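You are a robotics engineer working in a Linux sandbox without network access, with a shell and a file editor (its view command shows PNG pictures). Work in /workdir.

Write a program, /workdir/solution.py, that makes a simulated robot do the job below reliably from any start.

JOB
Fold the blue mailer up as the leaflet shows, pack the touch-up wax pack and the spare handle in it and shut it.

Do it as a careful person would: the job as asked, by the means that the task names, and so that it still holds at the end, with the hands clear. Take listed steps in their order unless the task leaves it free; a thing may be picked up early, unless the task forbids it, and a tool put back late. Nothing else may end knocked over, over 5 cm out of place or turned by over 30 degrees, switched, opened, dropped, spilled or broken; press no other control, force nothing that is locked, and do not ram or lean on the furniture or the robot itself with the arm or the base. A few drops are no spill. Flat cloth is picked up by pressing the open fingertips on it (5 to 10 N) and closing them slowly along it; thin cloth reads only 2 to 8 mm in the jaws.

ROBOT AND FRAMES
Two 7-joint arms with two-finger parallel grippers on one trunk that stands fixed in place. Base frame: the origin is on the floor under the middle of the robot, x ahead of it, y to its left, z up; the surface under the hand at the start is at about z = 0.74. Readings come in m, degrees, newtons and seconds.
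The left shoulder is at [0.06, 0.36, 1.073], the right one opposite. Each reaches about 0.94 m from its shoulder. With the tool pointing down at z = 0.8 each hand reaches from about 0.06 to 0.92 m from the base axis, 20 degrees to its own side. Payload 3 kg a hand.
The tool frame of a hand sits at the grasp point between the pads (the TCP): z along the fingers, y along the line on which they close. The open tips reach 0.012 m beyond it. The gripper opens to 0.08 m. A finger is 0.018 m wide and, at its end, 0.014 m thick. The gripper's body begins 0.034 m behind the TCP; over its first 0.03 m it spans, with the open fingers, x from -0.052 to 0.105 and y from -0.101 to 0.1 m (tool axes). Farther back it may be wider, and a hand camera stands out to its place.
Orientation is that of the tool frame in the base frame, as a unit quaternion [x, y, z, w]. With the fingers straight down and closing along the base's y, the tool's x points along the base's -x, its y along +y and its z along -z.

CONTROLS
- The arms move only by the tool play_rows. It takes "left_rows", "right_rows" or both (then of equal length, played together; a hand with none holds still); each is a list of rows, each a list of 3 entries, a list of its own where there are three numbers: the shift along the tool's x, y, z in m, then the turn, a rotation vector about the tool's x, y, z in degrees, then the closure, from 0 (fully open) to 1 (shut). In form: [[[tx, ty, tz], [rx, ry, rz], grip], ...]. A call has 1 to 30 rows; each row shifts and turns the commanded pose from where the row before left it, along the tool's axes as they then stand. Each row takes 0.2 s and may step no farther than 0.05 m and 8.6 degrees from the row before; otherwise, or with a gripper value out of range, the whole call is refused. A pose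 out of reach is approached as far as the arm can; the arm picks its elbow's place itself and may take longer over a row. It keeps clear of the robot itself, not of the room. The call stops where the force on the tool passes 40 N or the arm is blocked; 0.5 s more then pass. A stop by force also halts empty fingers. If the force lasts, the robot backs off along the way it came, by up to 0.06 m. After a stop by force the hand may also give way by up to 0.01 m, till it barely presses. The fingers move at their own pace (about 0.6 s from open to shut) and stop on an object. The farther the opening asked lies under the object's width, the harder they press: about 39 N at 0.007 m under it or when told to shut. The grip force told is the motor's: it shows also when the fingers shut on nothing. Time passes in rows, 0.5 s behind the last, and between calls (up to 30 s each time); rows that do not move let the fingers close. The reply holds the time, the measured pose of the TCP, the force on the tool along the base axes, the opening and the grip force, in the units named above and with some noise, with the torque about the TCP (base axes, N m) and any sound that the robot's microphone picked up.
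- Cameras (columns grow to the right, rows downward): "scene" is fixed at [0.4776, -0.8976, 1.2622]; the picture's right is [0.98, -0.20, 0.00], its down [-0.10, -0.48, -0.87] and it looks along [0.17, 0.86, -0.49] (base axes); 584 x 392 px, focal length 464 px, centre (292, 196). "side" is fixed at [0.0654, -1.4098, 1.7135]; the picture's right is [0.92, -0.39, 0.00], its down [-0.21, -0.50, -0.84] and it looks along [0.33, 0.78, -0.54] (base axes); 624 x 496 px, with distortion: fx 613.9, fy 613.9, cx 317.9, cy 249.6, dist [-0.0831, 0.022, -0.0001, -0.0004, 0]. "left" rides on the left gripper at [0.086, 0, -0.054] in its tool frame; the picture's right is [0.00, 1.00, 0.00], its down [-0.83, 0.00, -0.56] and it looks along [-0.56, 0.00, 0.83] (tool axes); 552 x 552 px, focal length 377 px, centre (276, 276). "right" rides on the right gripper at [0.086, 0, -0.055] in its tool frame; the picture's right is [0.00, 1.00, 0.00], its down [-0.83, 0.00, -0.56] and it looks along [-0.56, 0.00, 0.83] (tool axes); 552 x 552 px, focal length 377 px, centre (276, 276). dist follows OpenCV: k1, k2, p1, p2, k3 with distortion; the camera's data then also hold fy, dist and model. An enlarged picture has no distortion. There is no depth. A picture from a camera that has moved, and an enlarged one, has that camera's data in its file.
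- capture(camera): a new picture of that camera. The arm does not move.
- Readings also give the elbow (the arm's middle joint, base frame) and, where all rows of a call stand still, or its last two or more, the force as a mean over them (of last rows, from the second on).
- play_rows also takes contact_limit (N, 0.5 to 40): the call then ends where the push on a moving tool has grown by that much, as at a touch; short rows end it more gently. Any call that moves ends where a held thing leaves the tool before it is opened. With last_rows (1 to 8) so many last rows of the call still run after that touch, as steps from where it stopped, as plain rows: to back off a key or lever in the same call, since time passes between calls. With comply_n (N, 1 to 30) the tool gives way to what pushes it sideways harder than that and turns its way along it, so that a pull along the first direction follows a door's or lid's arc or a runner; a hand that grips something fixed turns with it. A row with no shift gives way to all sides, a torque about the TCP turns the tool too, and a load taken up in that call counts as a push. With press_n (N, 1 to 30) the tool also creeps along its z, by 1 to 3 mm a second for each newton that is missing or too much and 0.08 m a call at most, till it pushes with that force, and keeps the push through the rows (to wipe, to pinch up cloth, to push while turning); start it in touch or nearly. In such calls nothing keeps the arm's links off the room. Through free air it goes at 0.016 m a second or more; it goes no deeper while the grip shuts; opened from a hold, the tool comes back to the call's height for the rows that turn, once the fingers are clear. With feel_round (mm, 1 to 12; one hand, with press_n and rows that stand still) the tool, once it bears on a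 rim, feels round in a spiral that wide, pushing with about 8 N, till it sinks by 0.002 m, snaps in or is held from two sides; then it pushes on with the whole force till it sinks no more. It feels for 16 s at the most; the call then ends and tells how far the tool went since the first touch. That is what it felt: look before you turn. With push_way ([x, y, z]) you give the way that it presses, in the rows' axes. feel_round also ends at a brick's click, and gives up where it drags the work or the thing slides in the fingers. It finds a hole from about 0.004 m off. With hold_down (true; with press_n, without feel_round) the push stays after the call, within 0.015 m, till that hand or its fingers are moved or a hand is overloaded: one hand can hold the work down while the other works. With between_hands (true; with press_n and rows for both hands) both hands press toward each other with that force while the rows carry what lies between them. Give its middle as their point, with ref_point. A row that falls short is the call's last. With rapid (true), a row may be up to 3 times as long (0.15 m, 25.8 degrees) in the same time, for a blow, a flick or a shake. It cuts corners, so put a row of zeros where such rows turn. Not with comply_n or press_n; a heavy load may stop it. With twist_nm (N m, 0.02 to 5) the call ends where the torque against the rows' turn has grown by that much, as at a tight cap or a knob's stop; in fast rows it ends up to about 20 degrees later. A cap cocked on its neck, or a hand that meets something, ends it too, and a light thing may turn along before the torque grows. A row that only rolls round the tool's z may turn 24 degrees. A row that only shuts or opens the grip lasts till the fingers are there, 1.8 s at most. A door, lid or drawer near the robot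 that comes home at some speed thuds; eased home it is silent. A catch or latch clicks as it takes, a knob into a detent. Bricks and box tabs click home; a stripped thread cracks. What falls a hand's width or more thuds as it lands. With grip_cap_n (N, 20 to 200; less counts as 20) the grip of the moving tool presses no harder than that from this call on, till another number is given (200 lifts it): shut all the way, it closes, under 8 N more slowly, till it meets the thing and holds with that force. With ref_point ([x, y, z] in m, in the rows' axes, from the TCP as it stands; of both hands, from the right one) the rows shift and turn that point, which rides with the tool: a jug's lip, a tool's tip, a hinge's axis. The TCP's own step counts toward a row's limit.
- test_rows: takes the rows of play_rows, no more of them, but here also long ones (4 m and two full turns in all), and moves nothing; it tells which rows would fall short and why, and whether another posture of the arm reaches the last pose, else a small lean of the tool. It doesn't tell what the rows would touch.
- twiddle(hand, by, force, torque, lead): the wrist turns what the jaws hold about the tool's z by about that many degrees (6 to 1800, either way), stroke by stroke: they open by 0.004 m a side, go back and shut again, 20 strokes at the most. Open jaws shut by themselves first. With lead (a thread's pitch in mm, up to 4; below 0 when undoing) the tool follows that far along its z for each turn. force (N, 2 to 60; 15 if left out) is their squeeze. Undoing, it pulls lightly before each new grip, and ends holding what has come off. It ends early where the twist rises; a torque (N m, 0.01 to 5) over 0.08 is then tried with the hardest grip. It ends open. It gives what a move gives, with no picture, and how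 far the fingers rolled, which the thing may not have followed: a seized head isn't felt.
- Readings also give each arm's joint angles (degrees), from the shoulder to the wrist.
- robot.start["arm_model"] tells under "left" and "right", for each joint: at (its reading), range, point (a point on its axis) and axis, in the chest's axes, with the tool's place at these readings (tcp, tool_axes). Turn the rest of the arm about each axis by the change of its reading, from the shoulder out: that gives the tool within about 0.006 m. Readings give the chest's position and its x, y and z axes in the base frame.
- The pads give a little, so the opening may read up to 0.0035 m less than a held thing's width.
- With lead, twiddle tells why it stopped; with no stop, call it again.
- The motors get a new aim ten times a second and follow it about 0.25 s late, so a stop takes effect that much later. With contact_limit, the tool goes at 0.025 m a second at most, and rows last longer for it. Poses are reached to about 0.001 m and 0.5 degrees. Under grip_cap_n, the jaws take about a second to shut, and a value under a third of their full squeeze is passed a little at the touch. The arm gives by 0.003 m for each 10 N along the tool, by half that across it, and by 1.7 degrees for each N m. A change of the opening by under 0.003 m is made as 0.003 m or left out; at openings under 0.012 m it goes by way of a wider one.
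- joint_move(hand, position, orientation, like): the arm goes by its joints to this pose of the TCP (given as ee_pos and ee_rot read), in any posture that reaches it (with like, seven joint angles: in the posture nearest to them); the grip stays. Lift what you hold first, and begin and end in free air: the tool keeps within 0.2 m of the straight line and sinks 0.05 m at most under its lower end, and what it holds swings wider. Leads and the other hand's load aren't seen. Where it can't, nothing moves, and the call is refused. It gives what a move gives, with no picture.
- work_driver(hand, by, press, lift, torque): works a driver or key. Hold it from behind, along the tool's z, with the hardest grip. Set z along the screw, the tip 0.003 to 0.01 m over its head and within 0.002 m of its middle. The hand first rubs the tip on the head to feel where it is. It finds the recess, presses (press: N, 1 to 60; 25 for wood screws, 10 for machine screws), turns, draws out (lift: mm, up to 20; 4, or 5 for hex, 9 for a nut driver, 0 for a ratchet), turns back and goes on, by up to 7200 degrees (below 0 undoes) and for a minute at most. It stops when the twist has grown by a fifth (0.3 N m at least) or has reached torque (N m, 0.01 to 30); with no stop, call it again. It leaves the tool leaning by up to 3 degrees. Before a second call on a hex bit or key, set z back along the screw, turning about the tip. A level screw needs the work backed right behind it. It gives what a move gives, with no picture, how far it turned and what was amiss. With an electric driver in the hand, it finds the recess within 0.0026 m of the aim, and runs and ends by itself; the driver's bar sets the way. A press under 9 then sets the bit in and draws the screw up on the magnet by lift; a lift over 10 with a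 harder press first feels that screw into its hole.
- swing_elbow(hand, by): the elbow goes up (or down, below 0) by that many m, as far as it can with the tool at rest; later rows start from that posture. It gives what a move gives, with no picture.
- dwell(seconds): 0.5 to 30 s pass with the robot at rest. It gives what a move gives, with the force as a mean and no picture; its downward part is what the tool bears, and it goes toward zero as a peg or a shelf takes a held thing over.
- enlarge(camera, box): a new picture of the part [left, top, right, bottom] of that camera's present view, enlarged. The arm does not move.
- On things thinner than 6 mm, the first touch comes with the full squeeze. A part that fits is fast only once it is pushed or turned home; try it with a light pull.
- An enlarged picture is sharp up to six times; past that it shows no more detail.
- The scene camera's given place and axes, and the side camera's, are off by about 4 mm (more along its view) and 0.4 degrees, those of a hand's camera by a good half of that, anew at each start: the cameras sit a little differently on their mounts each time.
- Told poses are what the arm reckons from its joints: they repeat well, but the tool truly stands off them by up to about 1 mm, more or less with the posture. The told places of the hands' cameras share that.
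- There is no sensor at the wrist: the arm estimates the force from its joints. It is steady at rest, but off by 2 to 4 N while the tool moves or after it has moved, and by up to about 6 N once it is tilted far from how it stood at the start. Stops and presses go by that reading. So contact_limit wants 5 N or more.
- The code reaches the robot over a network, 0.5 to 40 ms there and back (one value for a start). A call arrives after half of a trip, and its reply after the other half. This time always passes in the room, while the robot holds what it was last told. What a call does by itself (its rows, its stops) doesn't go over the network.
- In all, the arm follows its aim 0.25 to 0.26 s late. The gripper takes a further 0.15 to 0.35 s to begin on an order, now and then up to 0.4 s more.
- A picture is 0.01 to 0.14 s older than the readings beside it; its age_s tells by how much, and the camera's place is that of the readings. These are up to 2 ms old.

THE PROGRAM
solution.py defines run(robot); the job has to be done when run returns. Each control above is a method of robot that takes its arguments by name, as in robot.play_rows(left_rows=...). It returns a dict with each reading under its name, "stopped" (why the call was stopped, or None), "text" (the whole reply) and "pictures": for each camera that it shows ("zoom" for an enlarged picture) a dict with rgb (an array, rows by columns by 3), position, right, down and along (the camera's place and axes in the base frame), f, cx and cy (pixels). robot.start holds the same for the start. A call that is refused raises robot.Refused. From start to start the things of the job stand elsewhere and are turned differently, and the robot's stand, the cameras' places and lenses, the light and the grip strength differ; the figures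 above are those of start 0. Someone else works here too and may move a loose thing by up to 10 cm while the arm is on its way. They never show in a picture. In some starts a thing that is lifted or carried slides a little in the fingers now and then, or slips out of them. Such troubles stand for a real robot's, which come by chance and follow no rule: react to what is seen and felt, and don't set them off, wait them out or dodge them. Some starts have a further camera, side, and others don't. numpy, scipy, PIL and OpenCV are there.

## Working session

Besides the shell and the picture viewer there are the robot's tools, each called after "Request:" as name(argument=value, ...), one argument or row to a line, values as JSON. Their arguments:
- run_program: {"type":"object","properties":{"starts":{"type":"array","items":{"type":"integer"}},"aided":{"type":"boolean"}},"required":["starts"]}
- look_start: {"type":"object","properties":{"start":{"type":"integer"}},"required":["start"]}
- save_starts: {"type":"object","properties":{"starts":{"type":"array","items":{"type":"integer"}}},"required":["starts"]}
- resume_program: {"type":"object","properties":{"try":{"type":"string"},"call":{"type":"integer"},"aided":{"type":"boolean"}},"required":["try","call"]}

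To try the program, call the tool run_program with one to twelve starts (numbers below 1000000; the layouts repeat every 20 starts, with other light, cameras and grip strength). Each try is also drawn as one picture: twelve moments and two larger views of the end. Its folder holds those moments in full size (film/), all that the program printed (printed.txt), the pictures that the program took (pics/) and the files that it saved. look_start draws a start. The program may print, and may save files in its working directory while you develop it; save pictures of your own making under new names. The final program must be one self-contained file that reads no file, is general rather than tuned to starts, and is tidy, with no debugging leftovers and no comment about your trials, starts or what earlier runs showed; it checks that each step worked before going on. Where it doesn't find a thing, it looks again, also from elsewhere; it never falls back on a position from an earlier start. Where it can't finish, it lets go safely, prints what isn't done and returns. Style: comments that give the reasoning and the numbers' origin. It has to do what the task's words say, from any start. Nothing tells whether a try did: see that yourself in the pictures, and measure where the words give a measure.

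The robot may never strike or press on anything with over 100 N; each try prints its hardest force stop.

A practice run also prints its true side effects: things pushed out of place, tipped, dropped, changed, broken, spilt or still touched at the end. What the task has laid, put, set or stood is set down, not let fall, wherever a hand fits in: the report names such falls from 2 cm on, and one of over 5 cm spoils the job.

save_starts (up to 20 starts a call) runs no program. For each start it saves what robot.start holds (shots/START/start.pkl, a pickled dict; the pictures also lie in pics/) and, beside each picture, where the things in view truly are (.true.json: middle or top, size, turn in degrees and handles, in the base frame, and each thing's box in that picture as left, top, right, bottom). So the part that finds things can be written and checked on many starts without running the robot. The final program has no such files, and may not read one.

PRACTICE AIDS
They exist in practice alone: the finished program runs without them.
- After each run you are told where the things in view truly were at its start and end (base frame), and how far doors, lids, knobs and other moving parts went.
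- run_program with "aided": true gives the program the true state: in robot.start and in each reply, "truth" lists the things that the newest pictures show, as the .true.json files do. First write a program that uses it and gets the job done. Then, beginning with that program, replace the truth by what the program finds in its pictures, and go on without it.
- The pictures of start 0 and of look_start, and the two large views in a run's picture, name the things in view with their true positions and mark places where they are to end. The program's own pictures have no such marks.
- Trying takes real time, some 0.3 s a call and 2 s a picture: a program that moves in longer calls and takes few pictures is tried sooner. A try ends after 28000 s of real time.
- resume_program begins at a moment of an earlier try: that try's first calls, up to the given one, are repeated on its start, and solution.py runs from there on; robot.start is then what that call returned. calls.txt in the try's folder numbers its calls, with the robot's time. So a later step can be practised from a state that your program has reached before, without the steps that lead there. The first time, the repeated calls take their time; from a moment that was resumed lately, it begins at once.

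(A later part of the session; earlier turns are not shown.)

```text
truly, at the end (base frame, m): blue mailer middle [0.601, -0.002, 0.741], turned -90.0 degrees; touch-up wax pack middle [0.626, -0.005, 0.752], turned 89.0 degrees; blue mailer inside top [0.605, -0.002, 0.743], turned -90.0 degrees; spare handle middle [0.591, 0.001, 0.752], turned 88.0 degrees; blue mailer right wall top middle [0.601, -0.092, 0.803], turned to 88.2 degrees (shut 90.0, open 0.0); blue mailer left wall top middle [0.602, 0.089, 0.803], turned to 88.7 degrees (shut 90.0, open 0.0); blue mailer right back ear middle [0.631, -0.092, 0.77], turned to 89.5 degrees (shut 90.0, open 0.0); blue mailer left back ear middle [0.631, 0.088, 0.77], turned to 89.5 degrees (shut 90.0, open 0.0); blue mailer right lid wing middle [0.602, -0.082, 0.778], turned to 95.0 degrees (shut 90.0, open 0.0); blue mailer left lid wing middle [0.602, 0.079, 0.778], turned to 92.6 degrees (shut 90.0, open 0.0); blue mailer right outer wall middle [0.601, -0.095, 0.772], turned to 89.5 degrees (shut 90.0, open 0.0); blue mailer left outer wall middle [0.602, 0.092, 0.772], turned to 89.5 degrees (shut 90.0, open 0.0); blue mailer right inner wall middle [0.601, -0.088, 0.773], turned to 91.2 degrees (shut 90.0, open 0.0); blue mailer left inner wall middle [0.602, 0.085, 0.773], turned to 90.7 degrees (shut 90.0, open 0.0); blue mailer right front ear middle [0.571, -0.092, 0.771], turned to 89.5 degrees (shut 90.0, open 0.0); blue mailer left front ear middle [0.571, 0.089, 0.771], turned to 89.5 degrees (shut 90.0, open 0.0)
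truly, parts that move: blue mailer right front ear turns from 90 (shut) to 0 (open) degrees: -0 at the start, -0 to 154.3 on the way, 89.5 at the end; blue mailer right inner wall turns from 90 (shut) to 0 (open) degrees: 0 at the start, 0 to 108.2 on the way, 91.2 at the end; blue mailer right wall top turns from 90 (shut) to 0 (open) degrees: 0 at the start, 0 to 97.5 on the way, 88.2 at the end; blue mailer right outer wall turns from 90 (shut) to 0 (open) degrees: -0 at the start, -0 to 90.4 on the way, 89.5 at the end; blue mailer front wall turns from 90 (shut) to 0 (open) degrees: 0 at the start, 0 to 133.6 on the way, 89.2 at the end; blue mailer right back ear turns from 90 (shut) to 0 (open) degrees: 0 at the start, -27.9 to 151.6 on the way, 89.5 at the end; blue mailer left front ear turns from 90 (shut) to 0 (open) degrees: -0 at the start, -0 to 152.8 on the way, 89.5 at the end; blue mailer back wall turns from 90 (shut) to 0 (open) degrees: -0 at the start, -0.3 to 148.4 on the way, 91.2 at the end
The mailer is folded, packed and shut.

start 406: the program ran to its end; ended at 1037 s after 617 calls; force stops 0; side effects: none; picture: runs/095_start406/film.png
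truly, at the start (base frame, m): blue mailer middle [0.582, 0.053, 0.741], turned -140.0 degrees; touch-up wax pack middle [0.666, -0.348, 0.749], turned 30.0 degrees; blue mailer inside top [0.585, 0.05, 0.743], turned -140.0 degrees; spare handle middle [0.74, 0.389, 0.749], turned 68.0 degrees; blue mailer right lid wing middle [0.611, -0.143, 0.741], turned to 0.0 degrees (shut 90.0, open 0.0); blue mailer right back ear middle [0.549, -0.084, 0.741], turned to 0.0 degrees (shut 90.0, open 0.0); blue mailer lid middle [0.69, -0.075, 0.741], turned to -0.0 degrees (shut 90.0, open 0.0); blue mailer right wall top middle [0.462, -0.049, 0.741], turned to -0.0 degrees (shut 90.0, open 0.0); blue mailer right outer wall middle [0.488, -0.027, 0.741], turned to -0.0 degrees (shut 90.0, open 0.0); blue mailer right inner wall middle [0.436, -0.07, 0.741], turned to -0.0 degrees (shut 90.0, open 0.0); blue mailer back wall middle [0.637, -0.012, 0.741], turned to -0.0 degrees (shut 90.0, open 0.0); blue mailer tuck flap middle [0.741, -0.136, 0.741], turned to -0.0 degrees (shut 90.0, open 0.0); blue mailer left front ear middle [0.616, 0.19, 0.741], turned to -0.0 degrees (shut 90.0, open 0.0); blue mailer front wall middle [0.528, 0.117, 0.741], turned to 0.0 degrees (shut 90.0, open 0.0); blue mailer right front ear middle [0.442, 0.043, 0.741], turned to -0.0 degrees (shut 90.0, open 0.0); blue mailer left lid wing middle [0.77, -0.008, 0.741], turned to 0.0 degrees (shut 90.0, open 0.0)
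truly, at the end (base frame, m): blue mailer middle [0.601, -0.001, 0.741], turned -91.0 degrees; touch-up wax pack middle [0.626, -0.005, 0.752], turned 88.0 degrees; blue mailer inside top [0.605, -0.001, 0.743], turned -91.0 degrees; spare handle middle [0.591, 0.001, 0.752], turned 88.0 degrees; blue mailer right wall top middle [0.6, -0.091, 0.803], turned to 88.3 degrees (shut 90.0, open 0.0); blue mailer left wall top middle [0.602, 0.089, 0.803], turned to 88.1 degrees (shut 90.0, open 0.0); blue mailer right back ear middle [0.63, -0.092, 0.77], turned to 89.5 degrees (shut 90.0, open 0.0); blue mailer left back ear middle [0.632, 0.089, 0.77], turned to 89.5 degrees (shut 90.0, open 0.0); blue mailer right lid wing middle [0.601, -0.082, 0.778], turned to 93.7 degrees (shut 90.0, open 0.0); blue mailer left lid wing middle [0.603, 0.08, 0.778], turned to 92.4 degrees (shut 90.0, open 0.0); blue mailer right outer wall middle [0.6, -0.095, 0.772], turned to 89.5 degrees (shut 90.0, open 0.0); blue mailer left outer wall middle [0.603, 0.092, 0.772], turned to 89.5 degrees (shut 90.0, open 0.0); blue mailer right inner wall middle [0.6, -0.088, 0.773], turned to 91.0 degrees (shut 90.0, open 0.0); blue mailer left inner wall middle [0.602, 0.085, 0.773], turned to 91.2 degrees (shut 90.0, open 0.0); blue mailer right front ear middle [0.57, -0.091, 0.771], turned to 89.5 degrees (shut 90.0, open 0.0); blue mailer left front ear middle [0.572, 0.089, 0.771], turned to 89.5 degrees (shut 90.0, open 0.0)
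truly, parts that move: blue mailer right lid wing turns from 90 (shut) to 0 (open) degrees: 0 at the start, -0.4 to 163 on the way, 93.7 at the end; blue mailer right back ear turns from 90 (shut) to 0 (open) degrees: 0 at the start, -27.8 to 154.3 on the way, 89.5 at the end; blue mailer lid turns from 90 (shut) to 0 (open) degrees: -0 at the start, -106.3 to 91.3 on the way, 91.3 at the end; blue mailer right wall top turns from 90 (shut) to 0 (open) degrees: -0 at the start, -0.1 to 98.3 on the way, 88.3 at the end; blue mailer right outer wall turns from 90 (shut) to 0 (open) degrees: -0 at the start, -0.4 to 90.4 on the way, 89.5 at the end; blue mailer right inner wall turns from 90 (shut) to 0 (open) degrees: -0 at the start, -0 to 109.5 on the way, 91 at the end; blue mailer back wall turns from 90 (shut) to 0 (open) degrees: -0 at the start, -0 to 148.3 on the way, 91.2 at the end; blue mailer tuck flap turns from 90 (shut) to 0 (open) degrees: -0 at the start, -3.9 to 117.2 on the way, 88.3 at the end
The mailer is folded, packed and shut.

start 408: the program ran to its end; ended at 1014 s after 601 calls; force stops 0; side effects: none; picture: runs/095_start408/film.png
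truly, at the start (base frame, m): blue mailer middle [0.679, 0.167, 0.741], turned 136.0 degrees; touch-up wax pack middle [0.68, -0.315, 0.749], turned 66.0 degrees; blue mailer inside top [0.677, 0.164, 0.743], turned 136.0 degrees; spare handle middle [0.838, 0.312, 0.749], turned -75.0 degrees; blue mailer right inner wall middle [0.542, 0.3, 0.741], turned to 0.0 degrees (shut 90.0, open 0.0); blue mailer right wall top middle [0.566, 0.277, 0.741], turned to 0.0 degrees (shut 90.0, open 0.0); blue mailer right outer wall middle [0.59, 0.253, 0.741], turned to -0.0 degrees (shut 90.0, open 0.0); blue mailer left lid wing middle [0.637, -0.026, 0.741], turned to 0.0 degrees (shut 90.0, open 0.0); blue mailer right back ear middle [0.54, 0.187, 0.741], turned to 0.0 degrees (shut 90.0, open 0.0); blue mailer tuck flap middle [0.508, -0.01, 0.741], turned to -0.0 degrees (shut 90.0, open 0.0); blue mailer right front ear middle [0.656, 0.306, 0.741], turned to -0.0 degrees (shut 90.0, open 0.0); blue mailer lid middle [0.563, 0.047, 0.741], turned to -0.0 degrees (shut 90.0, open 0.0); blue mailer right lid wing middle [0.488, 0.119, 0.741], turned to -0.0 degrees (shut 90.0, open 0.0); blue mailer left back ear middle [0.703, 0.028, 0.741], turned to 0.0 degrees (shut 90.0, open 0.0); blue mailer back wall middle [0.62, 0.106, 0.741], turned to -0.0 degrees (shut 90.0, open 0.0); blue mailer front wall middle [0.738, 0.227, 0.741], turned to 0.0 degrees (shut 90.0, open 0.0)
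truly, at the end (base frame, m): blue mailer middle [0.637, -0.001, 0.741], turned -90.0 degrees; touch-up wax pack middle [0.662, -0.003, 0.752], turned 88.0 degrees; blue mailer inside top [0.641, -0.001, 0.743], turned -90.0 degrees; spare handle middle [0.628, 0.001, 0.752], turned 89.0 degrees; blue mailer right wall top middle [0.637, -0.091, 0.803], turned to 88.3 degrees (shut 90.0, open 0.0); blue mailer left wall top middle [0.636, 0.089, 0.803], turned to 89.6 degrees (shut 90.0, open 0.0); blue mailer right back ear middle [0.667, -0.091, 0.77], turned to 89.5 degrees (shut 90.0, open 0.0); blue mailer left back ear middle [0.666, 0.089, 0.77], turned to 89.5 degrees (shut 90.0, open 0.0); blue mailer right lid wing middle [0.638, -0.081, 0.778], turned to 94.0 degrees (shut 90.0, open 0.0); blue mailer left lid wing middle [0.637, 0.081, 0.778], turned to 89.7 degrees (shut 90.0, open 0.0); blue mailer right outer wall middle [0.637, -0.095, 0.772], turned to 89.5 degrees (shut 90.0, open 0.0); blue mailer left outer wall middle [0.636, 0.092, 0.772], turned to 89.5 degrees (shut 90.0, open 0.0); blue mailer right inner wall middle [0.637, -0.087, 0.773], turned to 91.1 degrees (shut 90.0, open 0.0); blue mailer left inner wall middle [0.636, 0.085, 0.773], turned to 89.7 degrees (shut 90.0, open 0.0); blue mailer right front ear middle [0.607, -0.091, 0.771], turned to 89.5 degrees (shut 90.0, open 0.0); blue mailer lid middle [0.637, -0.001, 0.8], turned to 91.3 degrees (shut 90.0, open 0.0)
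truly, parts that move: blue mailer right inner wall turns from 90 (shut) to 0 (open) degrees: 0 at the start, 0 to 99.4 on the way, 91.1 at the end; blue mailer right wall top turns from 90 (shut) to 0 (open) degrees: 0 at the start, -0.1 to 98.9 on the way, 88.3 at the end; blue mailer right outer wall turns from 90 (shut) to 0 (open) degrees: -0 at the start, -1.3 to 90.4 on the way, 89.5 at the end; blue mailer left lid wing turns from 90 (shut) to 0 (open) degrees: 0 at the start, -0.2 to 156.7 on the way, 89.7 at the end; blue mailer right back ear turns from 90 (shut) to 0 (open) degrees: 0 at the start, -27.8 to 152.1 on the way, 89.5 at the end; blue mailer tuck flap turns from 90 (shut) to 0 (open) degrees: -0 at the start, -3.3 to 118.4 on the way, 88.3 at the end; blue mailer right front ear turns from 90 (shut) to 0 (open) degrees: -0 at the start, -0 to 154.2 on the way, 89.5 at the end; blue mailer lid turns from 90 (shut) to 0 (open) degrees: -0 at the start, -106.9 to 91.3 on the way, 91.3 at the end
setting the wax pack aside: the wax pack is not where it was
The mailer is folded, packed and shut.

start 411: the program ran to its end; ended at 1093 s after 657 calls; force stops 0; side effects: none; picture: runs/095_start411/film.png
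truly, at the start (base frame, m): blue mailer middle [0.641, -0.158, 0.741], turned 30.0 degrees; touch-up wax pack middle [0.599, -0.393, 0.749], turned -61.0 degrees; blue mailer inside top [0.639, -0.155, 0.743], turned 30.0 degrees; spare handle middle [0.656, 0.278, 0.749], turned 118.0 degrees; blue mailer left inner wall middle [0.475, -0.253, 0.741], turned to -0.0 degrees (shut 90.0, open 0.0); blue mailer right lid wing middle [0.649, 0.039, 0.741], turned to 0.0 degrees (shut 90.0, open 0.0); blue mailer left wall top middle [0.504, -0.236, 0.741], turned to -0.0 degrees (shut 90.0, open 0.0); blue mailer left outer wall middle [0.533, -0.22, 0.741], turned to -0.0 degrees (shut 90.0, open 0.0); blue mailer left front ear middle [0.583, -0.287, 0.741], turned to -0.0 degrees (shut 90.0, open 0.0); blue mailer tuck flap middle [0.519, 0.056, 0.741], turned to -0.0 degrees (shut 90.0, open 0.0); blue mailer right back ear middle [0.699, -0.03, 0.741], turned to 0.0 degrees (shut 90.0, open 0.0); blue mailer left back ear middle [0.501, -0.142, 0.741], turned to 0.0 degrees (shut 90.0, open 0.0); blue mailer lid middle [0.558, -0.013, 0.741], turned to -0.0 degrees (shut 90.0, open 0.0); blue mailer back wall middle [0.599, -0.085, 0.741], turned to -0.0 degrees (shut 90.0, open 0.0); blue mailer left lid wing middle [0.467, -0.064, 0.741], turned to 0.0 degrees (shut 90.0, open 0.0); blue mailer right wall top middle [0.778, -0.08, 0.741], turned to 0.0 degrees (shut 90.0, open 0.0)
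truly, at the end (base frame, m): blue mailer middle [0.64, 0.001, 0.741], turned -90.0 degrees; touch-up wax pack middle [0.667, -0.002, 0.752], turned 90.0 degrees; blue mailer inside top [0.644, 0.001, 0.743], turned -90.0 degrees; spare handle middle [0.632, 0.003, 0.752], turned 91.0 degrees; blue mailer right wall top middle [0.641, -0.09, 0.803], turned to 88.2 degrees (shut 90.0, open 0.0); blue mailer left wall top middle [0.639, 0.091, 0.803], turned to 88.7 degrees (shut 90.0, open 0.0); blue mailer right back ear middle [0.67, -0.089, 0.77], turned to 89.5 degrees (shut 90.0, open 0.0); blue mailer left back ear middle [0.669, 0.091, 0.77], turned to 89.5 degrees (shut 90.0, open 0.0); blue mailer right lid wing middle [0.642, -0.08, 0.778], turned to 94.2 degrees (shut 90.0, open 0.0); blue mailer left lid wing middle [0.64, 0.082, 0.778], turned to 91.5 degrees (shut 90.0, open 0.0); blue mailer right outer wall middle [0.641, -0.093, 0.772], turned to 89.5 degrees (shut 90.0, open 0.0); blue mailer right inner wall middle [0.641, -0.086, 0.773], turned to 91.1 degrees (shut 90.0, open 0.0); blue mailer left outer wall middle [0.639, 0.094, 0.772], turned to 89.5 degrees (shut 90.0, open 0.0); blue mailer left inner wall middle [0.639, 0.087, 0.773], turned to 90.7 degrees (shut 90.0, open 0.0); blue mailer right front ear middle [0.61, -0.09, 0.771], turned to 89.5 degrees (shut 90.0, open 0.0); blue mailer lid middle [0.64, 0.001, 0.8], turned to 91.3 degrees (shut 90.0, open 0.0)
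truly, parts that move: blue mailer left inner wall turns from 90 (shut) to 0 (open) degrees: -0 at the start, -0 to 111 on the way, 90.7 at the end; blue mailer right lid wing turns from 90 (shut) to 0 (open) degrees: 0 at the start, -0.3 to 164.1 on the way, 94.2 at the end; blue mailer left wall top turns from 90 (shut) to 0 (open) degrees: -0 at the start, -0.2 to 99.3 on the way, 88.7 at the end; blue mailer left outer wall turns from 90 (shut) to 0 (open) degrees: -0 at the start, -1.4 to 90.4 on the way, 89.5 at the end; blue mailer left front ear turns from 90 (shut) to 0 (open) degrees: -0 at the start, -1 to 154.6 on the way, 89.5 at the end; blue mailer tuck flap turns from 90 (shut) to 0 (open) degrees: -0 at the start, -1.9 to 116.4 on the way, 88.3 at the end; blue mailer right back ear turns from 90 (shut) to 0 (open) degrees: 0 at the start, -27.4 to 154.9 on the way, 89.5 at the end; blue mailer left back ear turns from 90 (shut) to 0 (open) degrees: 0 at the start, -27.4 to 151.3 on the way, 89.5 at the end
raising the left side wall: it stands at 1 degrees only
The mailer is folded, packed and shut.

start 413: the program ran to its end; ended at 989 s after 593 calls; force stops 0; side effects: none; picture: runs/095_start413/film.png
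truly, at the start (base frame, m): blue mailer middle [0.615, -0.113, 0.741], turned -167.0 degrees; touch-up wax pack middle [0.705, -0.484, 0.749], turned 38.0 degrees; blue mailer inside top [0.616, -0.117, 0.743], turned -167.0 degrees; spare handle middle [0.554, 0.245, 0.749], turned -91.0 degrees; blue mailer right lid wing middle [0.551, -0.3, 0.741], turned to 0.0 degrees (shut 90.0, open 0.0); blue mailer lid middle [0.653, -0.276, 0.741], turned to -0.0 degrees (shut 90.0, open 0.0); blue mailer tuck flap middle [0.671, -0.353, 0.741], turned to -0.0 degrees (shut 90.0, open 0.0); blue mailer left front ear middle [0.707, -0.006, 0.741], turned to -0.0 degrees (shut 90.0, open 0.0); blue mailer front wall middle [0.596, -0.031, 0.741], turned to 0.0 degrees (shut 90.0, open 0.0); blue mailer right back ear middle [0.523, -0.219, 0.741], turned to 0.0 degrees (shut 90.0, open 0.0); blue mailer back wall middle [0.634, -0.195, 0.741], turned to -0.0 degrees (shut 90.0, open 0.0); blue mailer left lid wing middle [0.755, -0.253, 0.741], turned to 0.0 degrees (shut 90.0, open 0.0); blue mailer right outer wall middle [0.494, -0.141, 0.741], turned to -0.0 degrees (shut 90.0, open 0.0); blue mailer right front ear middle [0.486, -0.057, 0.741], turned to -0.0 degrees (shut 90.0, open 0.0); blue mailer left back ear middle [0.745, -0.168, 0.741], turned to 0.0 degrees (shut 90.0, open 0.0); blue mailer left outer wall middle [0.736, -0.085, 0.741], turned to -0.0 degrees (shut 90.0, open 0.0)
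truly, at the end (base frame, m): blue mailer middle [0.601, 0.002, 0.741], turned -90.0 degrees; touch-up wax pack middle [0.626, -0.001, 0.752], turned 89.0 degrees; blue mailer inside top [0.605, 0.002, 0.743], turned -90.0 degrees; spare handle middle [0.591, 0.004, 0.752], turned 88.0 degrees; blue mailer right wall top middle [0.601, -0.089, 0.803], turned to 87.9 degrees (shut 90.0, open 0.0); blue mailer left wall top middle [0.6, 0.092, 0.803], turned to 88.9 degrees (shut 90.0, open 0.0); blue mailer right back ear middle [0.631, -0.088, 0.77], turned to 89.5 degrees (shut 90.0, open 0.0); blue mailer left back ear middle [0.63, 0.092, 0.77], turned to 89.5 degrees (shut 90.0, open 0.0); blue mailer right lid wing middle [0.602, -0.079, 0.778], turned to 94.0 degrees (shut 90.0, open 0.0); blue mailer left lid wing middle [0.601, 0.083, 0.778], turned to 91.7 degrees (shut 90.0, open 0.0); blue mailer right outer wall middle [0.601, -0.092, 0.772], turned to 89.5 degrees (shut 90.0, open 0.0); blue mailer right inner wall middle [0.601, -0.085, 0.773], turned to 91.4 degrees (shut 90.0, open 0.0); blue mailer left outer wall middle [0.6, 0.095, 0.772], turned to 89.5 degrees (shut 90.0, open 0.0); blue mailer left inner wall middle [0.6, 0.088, 0.773], turned to 90.4 degrees (shut 90.0, open 0.0); blue mailer right front ear middle [0.571, -0.089, 0.771], turned to 89.5 degrees (shut 90.0, open 0.0); blue mailer left front ear middle [0.569, 0.092, 0.771], turned to 89.5 degrees (shut 90.0, open 0.0)
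truly, parts that move: blue mailer right lid wing turns from 90 (shut) to 0 (open) degrees: 0 at the start, 0 to 163.6 on the way, 94 at the end; blue mailer lid turns from 90 (shut) to 0 (open) degrees: -0 at the start, -107.6 to 90.8 on the way, 90.8 at the end; blue mailer tuck flap turns from 90 (shut) to 0 (open) degrees: -0 at the start, -3.5 to 116.6 on the way, 88.8 at the end; blue mailer left front ear turns from 90 (shut) to 0 (open) degrees: -0 at the start, -0 to 151.3 on the way, 89.5 at the end; blue mailer front wall turns from 90 (shut) to 0 (open) degrees: 0 at the start, 0 to 131.9 on the way, 89.2 at the end; blue mailer right back ear turns from 90 (shut) to 0 (open) degrees: 0 at the start, -28.3 to 154.6 on the way, 89.5 at the end; blue mailer back wall turns from 90 (shut) to 0 (open) degrees: -0 at the start, -0 to 148.5 on the way, 91.2 at the end; blue mailer left lid wing turns from 90 (shut) to 0 (open) degrees: 0 at the start, 0 to 159.9 on the way, 91.7 at the end
The mailer is folded, packed and shut.

start 414: the program ran to its end; ended at 1043 s after 630 calls; force stops 0; side effects: none; picture: runs/095_start414/film.png
truly, at the start (base frame, m): blue mailer middle [0.644, -0.04, 0.741], turned -142.0 degrees; touch-up wax pack middle [0.649, -0.34, 0.749], turned 10.0 degrees; blue mailer inside top [0.647, -0.043, 0.743], turned -142.0 degrees; spare handle middle [0.91, 0.211, 0.749], turned 156.0 degrees; blue mailer right back ear middle [0.605, -0.175, 0.741], turned to 0.0 degrees (shut 90.0, open 0.0); blue mailer right inner wall middle [0.493, -0.157, 0.741], turned to 0.0 degrees (shut 90.0, open 0.0); blue mailer right wall top middle [0.519, -0.136, 0.741], turned to 0.0 degrees (shut 90.0, open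 0.0); blue mailer right lid wing middle [0.664, -0.236, 0.741], turned to 0.0 degrees (shut 90.0, open 0.0); blue mailer right outer wall middle [0.546, -0.116, 0.741], turned to -0.0 degrees (shut 90.0, open 0.0); blue mailer right front ear middle [0.503, -0.043, 0.741], turned to -0.0 degrees (shut 90.0, open 0.0); blue mailer back wall middle [0.696, -0.107, 0.741], turned to -0.0 degrees (shut 90.0, open 0.0); blue mailer lid middle [0.746, -0.172, 0.741], turned to -0.0 degrees (shut 90.0, open 0.0); blue mailer tuck flap middle [0.795, -0.235, 0.741], turned to -0.0 degrees (shut 90.0, open 0.0); blue mailer front wall middle [0.593, 0.027, 0.741], turned to 0.0 degrees (shut 90.0, open 0.0); blue mailer left lid wing middle [0.829, -0.109, 0.741], turned to 0.0 degrees (shut 90.0, open 0.0); blue mailer left back ear middle [0.785, -0.036, 0.741], turned to 0.0 degrees (shut 90.0, open 0.0)
truly, at the end (base frame, m): blue mailer middle [0.643, -0.001, 0.741], turned -89.0 degrees; touch-up wax pack middle [0.656, -0.003, 0.752], turned 91.0 degrees; blue mailer inside top [0.647, 0.0, 0.743], turned -89.0 degrees; spare handle middle [0.622, 0.003, 0.76], turned 91.0 degrees; blue mailer right wall top middle [0.644, -0.091, 0.803], turned to 88.8 degrees (shut 90.0, open 0.0); blue mailer left wall top middle [0.642, 0.09, 0.803], turned to 88.4 degrees (shut 90.0, open 0.0); blue mailer right back ear middle [0.674, -0.09, 0.77], turned to 89.5 degrees (shut 90.0, open 0.0); blue mailer left back ear middle [0.671, 0.09, 0.77], turned to 89.5 degrees (shut 90.0, open 0.0); blue mailer right lid wing middle [0.645, -0.081, 0.778], turned to 94.7 degrees (shut 90.0, open 0.0); blue mailer left lid wing middle [0.643, 0.082, 0.778], turned to 89.1 degrees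 (shut 90.0, open 0.0); blue mailer right outer wall middle [0.644, -0.094, 0.772], turned to 89.5 degrees (shut 90.0, open 0.0); blue mailer right inner wall middle [0.644, -0.087, 0.773], turned to 90.5 degrees (shut 90.0, open 0.0); blue mailer left outer wall middle [0.642, 0.093, 0.772], turned to 89.5 degrees (shut 90.0, open 0.0); blue mailer left inner wall middle [0.642, 0.086, 0.773], turned to 91.0 degrees (shut 90.0, open 0.0); blue mailer right front ear middle [0.614, -0.091, 0.771], turned to 89.5 degrees (shut 90.0, open 0.0); blue mailer lid middle [0.643, -0.001, 0.8], turned to 91.3 degrees (shut 90.0, open 0.0)
truly, parts that move: blue mailer right back ear turns from 90 (shut) to 0 (open) degrees: 0 at the start, -27.9 to 155.7 on the way, 89.5 at the end; blue mailer right inner wall turns from 90 (shut) to 0 (open) degrees: 0 at the start, 0 to 109.3 on the way, 90.5 at the end; blue mailer right wall top turns from 90 (shut) to 0 (open) degrees: 0 at the start, -0.1 to 95.8 on the way, 88.8 at the end; blue mailer right lid wing turns from 90 (shut) to 0 (open) degrees: 0 at the start, -0.2 to 165.1 on the way, 94.7 at the end; blue mailer right outer wall turns from 90 (shut) to 0 (open) degrees: -0 at the start, -0.7 to 90.4 on the way, 89.5 at the end; blue mailer right front ear turns from 90 (shut) to 0 (open) degrees: -0 at the start, -0 to 151.6 on the way, 89.5 at the end; blue mailer back wall turns from 90 (shut) to 0 (open) degrees: -0 at the start, -0 to 148.4 on the way, 91.2 at the end; blue mailer lid turns from 90 (shut) to 0 (open) degrees: -0 at the start, -105.3 to 91.3 on the way, 91.3 at the end
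The mailer is folded, packed and shut.

start 417: the program ran to its end; ended at 1072 s after 653 calls; force stops 0; side effects: none; picture: runs/095_start417/film.png
truly, at the start (base frame, m): blue mailer middle [0.561, -0.113, 0.741], turned -79.0 degrees; touch-up wax pack middle [0.794, -0.278, 0.749], turned 121.0 degrees; blue mailer inside top [0.565, -0.112, 0.743], turned -79.0 degrees; spare handle middle [0.777, 0.221, 0.749], turned -84.0 degrees; blue mailer right front ear middle [0.501, -0.241, 0.741], turned to -0.0 degrees (shut 90.0, open 0.0); blue mailer right wall top middle [0.591, -0.268, 0.741], turned to 0.0 degrees (shut 90.0, open 0.0); blue mailer right outer wall middle [0.585, -0.235, 0.741], turned to -0.0 degrees (shut 90.0, open 0.0); blue mailer right inner wall middle [0.597, -0.301, 0.741], turned to 0.0 degrees (shut 90.0, open 0.0); blue mailer left back ear middle [0.621, 0.014, 0.741], turned to 0.0 degrees (shut 90.0, open 0.0); blue mailer left lid wing middle [0.706, 0.021, 0.741], turned to 0.0 degrees (shut 90.0, open 0.0); blue mailer left inner wall middle [0.525, 0.074, 0.741], turned to 0.0 degrees (shut 90.0, open 0.0); blue mailer left wall top middle [0.532, 0.042, 0.741], turned to 0.0 degrees (shut 90.0, open 0.0); blue mailer front wall middle [0.479, -0.129, 0.741], turned to 0.0 degrees (shut 90.0, open 0.0); blue mailer left outer wall middle [0.538, 0.009, 0.741], turned to -0.0 degrees (shut 90.0, open 0.0); blue mailer right back ear middle [0.664, -0.209, 0.741], turned to 0.0 degrees (shut 90.0, open 0.0); blue mailer back wall middle [0.644, -0.097, 0.741], turned to -0.0 degrees (shut 90.0, open 0.0)
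truly, at the end (base frame, m): blue mailer middle [0.613, -0.004, 0.741], turned -93.0 degrees; touch-up wax pack middle [0.638, -0.008, 0.752], turned -94.0 degrees; blue mailer inside top [0.617, -0.004, 0.743], turned -93.0 degrees; spare handle middle [0.603, -0.002, 0.752], turned 86.0 degrees; blue mailer left wall top middle [0.617, 0.086, 0.803], turned to 88.3 degrees (shut 90.0, open 0.0); blue mailer right wall top middle [0.609, -0.094, 0.803], turned to 88.5 degrees (shut 90.0, open 0.0); blue mailer left back ear middle [0.647, 0.084, 0.77], turned to 89.5 degrees (shut 90.0, open 0.0); blue mailer right back ear middle [0.639, -0.096, 0.77], turned to 89.5 degrees (shut 90.0, open 0.0); blue mailer left lid wing middle [0.618, 0.076, 0.778], turned to 94.8 degrees (shut 90.0, open 0.0); blue mailer left outer wall middle [0.618, 0.089, 0.772], turned to 89.5 degrees (shut 90.0, open 0.0); blue mailer right lid wing middle [0.61, -0.085, 0.778], turned to 93.0 degrees (shut 90.0, open 0.0); blue mailer left inner wall middle [0.617, 0.082, 0.773], turned to 91.0 degrees (shut 90.0, open 0.0); blue mailer right outer wall middle [0.609, -0.098, 0.772], turned to 89.5 degrees (shut 90.0, open 0.0); blue mailer right inner wall middle [0.609, -0.091, 0.773], turned to 90.8 degrees (shut 90.0, open 0.0); blue mailer left front ear middle [0.587, 0.087, 0.771], turned to 89.5 degrees (shut 90.0, open 0.0); blue mailer lid middle [0.614, -0.004, 0.8], turned to 91.3 degrees (shut 90.0, open 0.0)
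truly, parts that move: blue mailer right front ear turns from 90 (shut) to 0 (open) degrees: -0 at the start, -0.1 to 151.6 on the way, 89.5 at the end; blue mailer right wall top turns from 90 (shut) to 0 (open) degrees: 0 at the start, 0 to 98.1 on the way, 88.5 at the end; blue mailer right outer wall turns from 90 (shut) to 0 (open) degrees: -0 at the start, -0 to 90.4 on the way, 89.5 at the end; blue mailer right inner wall turns from 90 (shut) to 0 (open) degrees: 0 at the start, 0 to 109.5 on the way, 90.8 at the end; blue mailer left back ear turns from 90 (shut) to 0 (open) degrees: 0 at the start, -30.9 to 156 on the way, 89.5 at the end; blue mailer left lid wing turns from 90 (shut) to 0 (open) degrees: 0 at the start, -0.1 to 165 on the way, 94.8 at the end; blue mailer left inner wall turns from 90 (shut) to 0 (open) degrees: 0 at the start, 0 to 108.6 on the way, 91 at the end; blue mailer left wall top turns from 90 (shut) to 0 (open) degrees: 0 at the start, -0.2 to 99.3 on the way, 88.3 at the end
The mailer is folded, packed and shut.

start 419: the program ran to its end; ended at 1023 s after 592 calls; force stops 0; side effects: none; picture: runs/095_start419/film.png
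truly, at the start (base frame, m): blue mailer middle [0.681, -0.153, 0.741], turned 5.0 degrees; touch-up wax pack middle [0.759, -0.361, 0.749], turned -13.0 degrees; blue mailer inside top [0.681, -0.149, 0.743], turned 5.0 degrees; spare handle middle [0.811, 0.333, 0.749], turned 105.0 degrees; blue mailer left front ear middle [0.576, -0.246, 0.741], turned to -0.0 degrees (shut 90.0, open 0.0); blue mailer front wall middle [0.689, -0.237, 0.741], turned to 0.0 degrees (shut 90.0, open 0.0); blue mailer tuck flap middle [0.658, 0.093, 0.741], turned to -0.0 degrees (shut 90.0, open 0.0); blue mailer left wall top middle [0.524, -0.168, 0.741], turned to -0.0 degrees (shut 90.0, open 0.0); blue mailer left outer wall middle [0.558, -0.165, 0.741], turned to -0.0 degrees (shut 90.0, open 0.0); blue mailer left inner wall middle [0.491, -0.171, 0.741], turned to -0.0 degrees (shut 90.0, open 0.0); blue mailer lid middle [0.665, 0.014, 0.741], turned to -0.0 degrees (shut 90.0, open 0.0); blue mailer left lid wing middle [0.561, 0.004, 0.741], turned to 0.0 degrees (shut 90.0, open 0.0); blue mailer right lid wing middle [0.769, 0.024, 0.741], turned to 0.0 degrees (shut 90.0, open 0.0); blue mailer right front ear middle [0.802, -0.225, 0.741], turned to -0.0 degrees (shut 90.0, open 0.0); blue mailer left back ear middle [0.56, -0.081, 0.741], turned to 0.0 degrees (shut 90.0, open 0.0); blue mailer back wall middle [0.673, -0.069, 0.741], turned to -0.0 degrees (shut 90.0, open 0.0)
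truly, at the end (base frame, m): blue mailer middle [0.639, -0.004, 0.741], turned -90.0 degrees; touch-up wax pack middle [0.664, -0.005, 0.752], turned 90.0 degrees; blue mailer inside top [0.643, -0.004, 0.743], turned -90.0 degrees; spare handle middle [0.629, -0.002, 0.752], turned 90.0 degrees; blue mailer left wall top middle [0.64, 0.086, 0.803], turned to 88.6 degrees (shut 90.0, open 0.0); blue mailer right wall top middle [0.639, -0.094, 0.803], turned to 88.4 degrees (shut 90.0, open 0.0); blue mailer left back ear middle [0.669, 0.086, 0.77], turned to 89.5 degrees (shut 90.0, open 0.0); blue mailer right back ear middle [0.669, -0.094, 0.77], turned to 89.5 degrees (shut 90.0, open 0.0); blue mailer left lid wing middle [0.64, 0.077, 0.778], turned to 93.1 degrees (shut 90.0, open 0.0); blue mailer right lid wing middle [0.64, -0.085, 0.778], turned to 92.8 degrees (shut 90.0, open 0.0); blue mailer left outer wall middle [0.64, 0.09, 0.772], turned to 89.5 degrees (shut 90.0, open 0.0); blue mailer right outer wall middle [0.639, -0.097, 0.772], turned to 89.5 degrees (shut 90.0, open 0.0); blue mailer left inner wall middle [0.64, 0.082, 0.773], turned to 90.8 degrees (shut 90.0, open 0.0); blue mailer right inner wall middle [0.639, -0.09, 0.773], turned to 91.0 degrees (shut 90.0, open 0.0); blue mailer left front ear middle [0.609, 0.086, 0.771], turned to 89.5 degrees (shut 90.0, open 0.0); blue mailer right front ear middle [0.609, -0.094, 0.771], turned to 89.5 degrees (shut 90.0, open 0.0)
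truly, parts that move: blue mailer left front ear turns from 90 (shut) to 0 (open) degrees: -0 at the start, -0 to 152.9 on the way, 89.5 at the end; blue mailer front wall turns from 90 (shut) to 0 (open) degrees: 0 at the start, 0 to 133.6 on the way, 89.2 at the end; blue mailer tuck flap turns from 90 (shut) to 0 (open) degrees: -0 at the start, -3.9 to 116.2 on the way, 88.3 at the end; blue mailer left wall top turns from 90 (shut) to 0 (open) degrees: -0 at the start, -0.1 to 99.4 on the way, 88.6 at the end; blue mailer left outer wall turns from 90 (shut) to 0 (open) degrees: -0 at the start, -0.8 to 90.4 on the way, 89.5 at the end; blue mailer left inner wall turns from 90 (shut) to 0 (open) degrees: -0 at the start, -0 to 107.7 on the way, 90.8 at the end; blue mailer lid turns from 90 (shut) to 0 (open) degrees: -0 at the start, -106.8 to 91.3 on the way, 91.3 at the end; blue mailer left lid wing turns from 90 (shut) to 0 (open) degrees: 0 at the start, 0 to 161.9 on the way, 93.1 at the end
The mailer is folded, packed and shut.
```

```bash
cd /workdir && for d in runs/095_start*; do cmp -s solution.py $d/solution.py && echo -n "same " || echo -n "DIFF($d) "; done; echo; python3 x/lint.py; grep -nE "open\(|pickle|truth|_OPT" solution.py; cp solution.py final_095.py; cat runs/095_start*/printed.txt | grep -c "held thing left"; python3 - <<'E'
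from PIL import Image, ImageDraw
import glob
W,H=438,294
out=Image.new('RGB',(W*4,H*3))
for k,d in enumerate(sorted(glob.glob('runs/095_start*'))):
    f=sorted(glob.glob(d+'/film/*.png'))[-1]
    im=Image.open(f).convert('RGB').resize((W,H),Image.LANCZOS)
    ImageDraw.Draw(im).text((5,5),d[-3:],fill=(255,255,0))
    out.paste(im,((k%4)*W,(k//4)*H))
out.save('view/ends095.png')
E
```

```text
same same same same same same same same same same 
1945 lines
6
```

View /workdir/view/ends095.png

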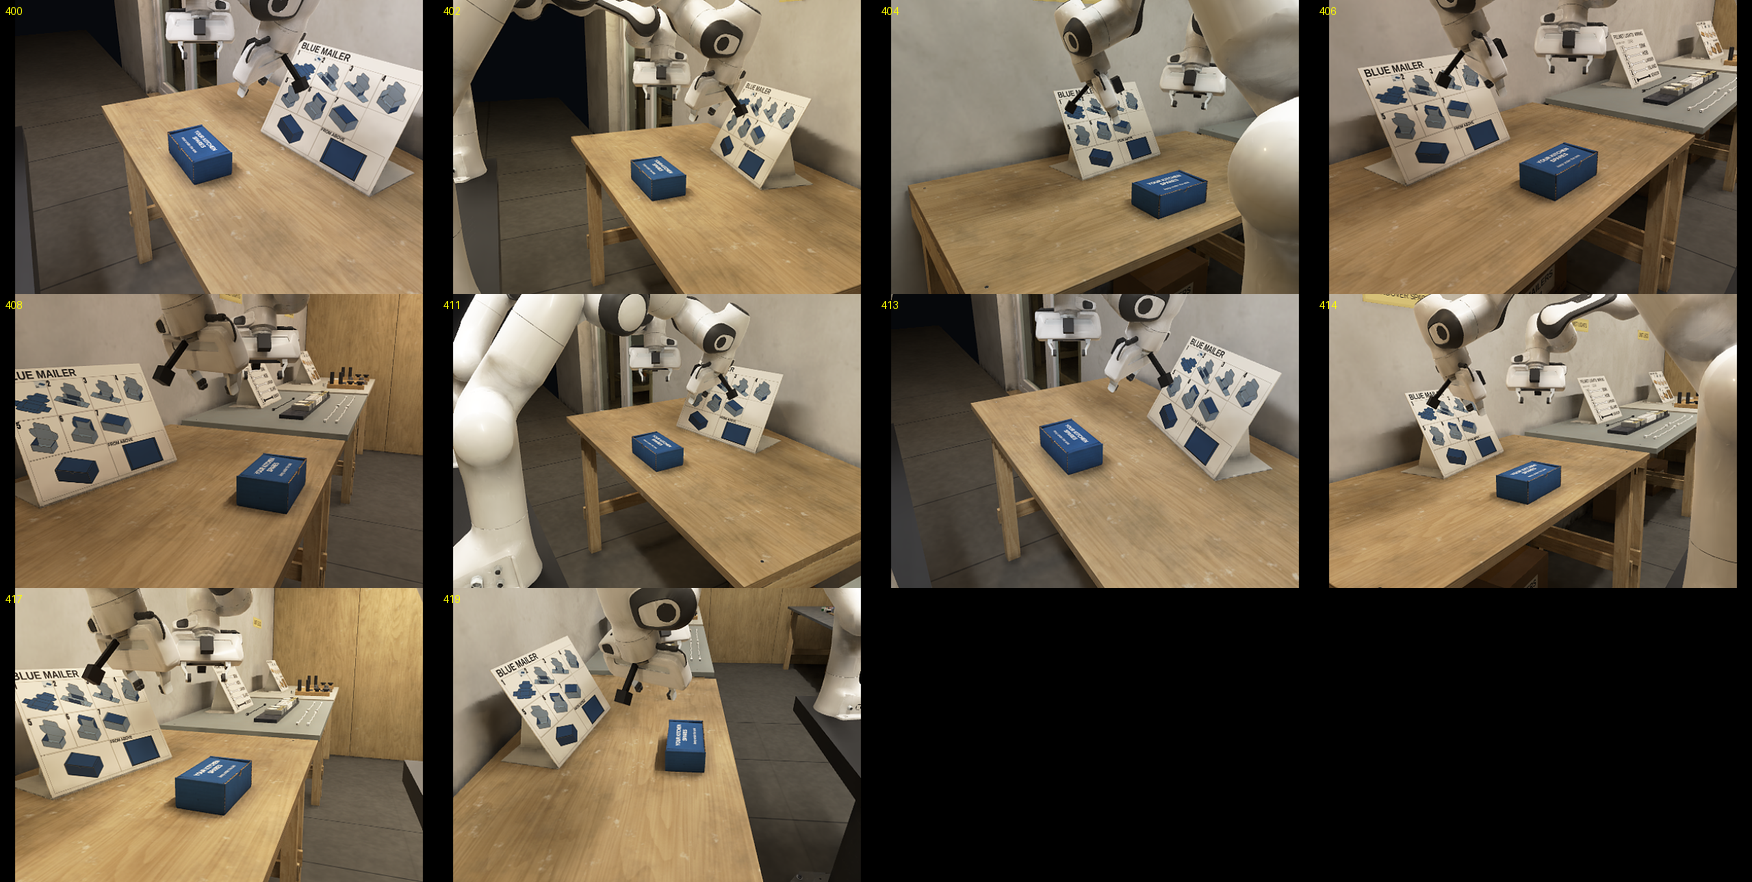

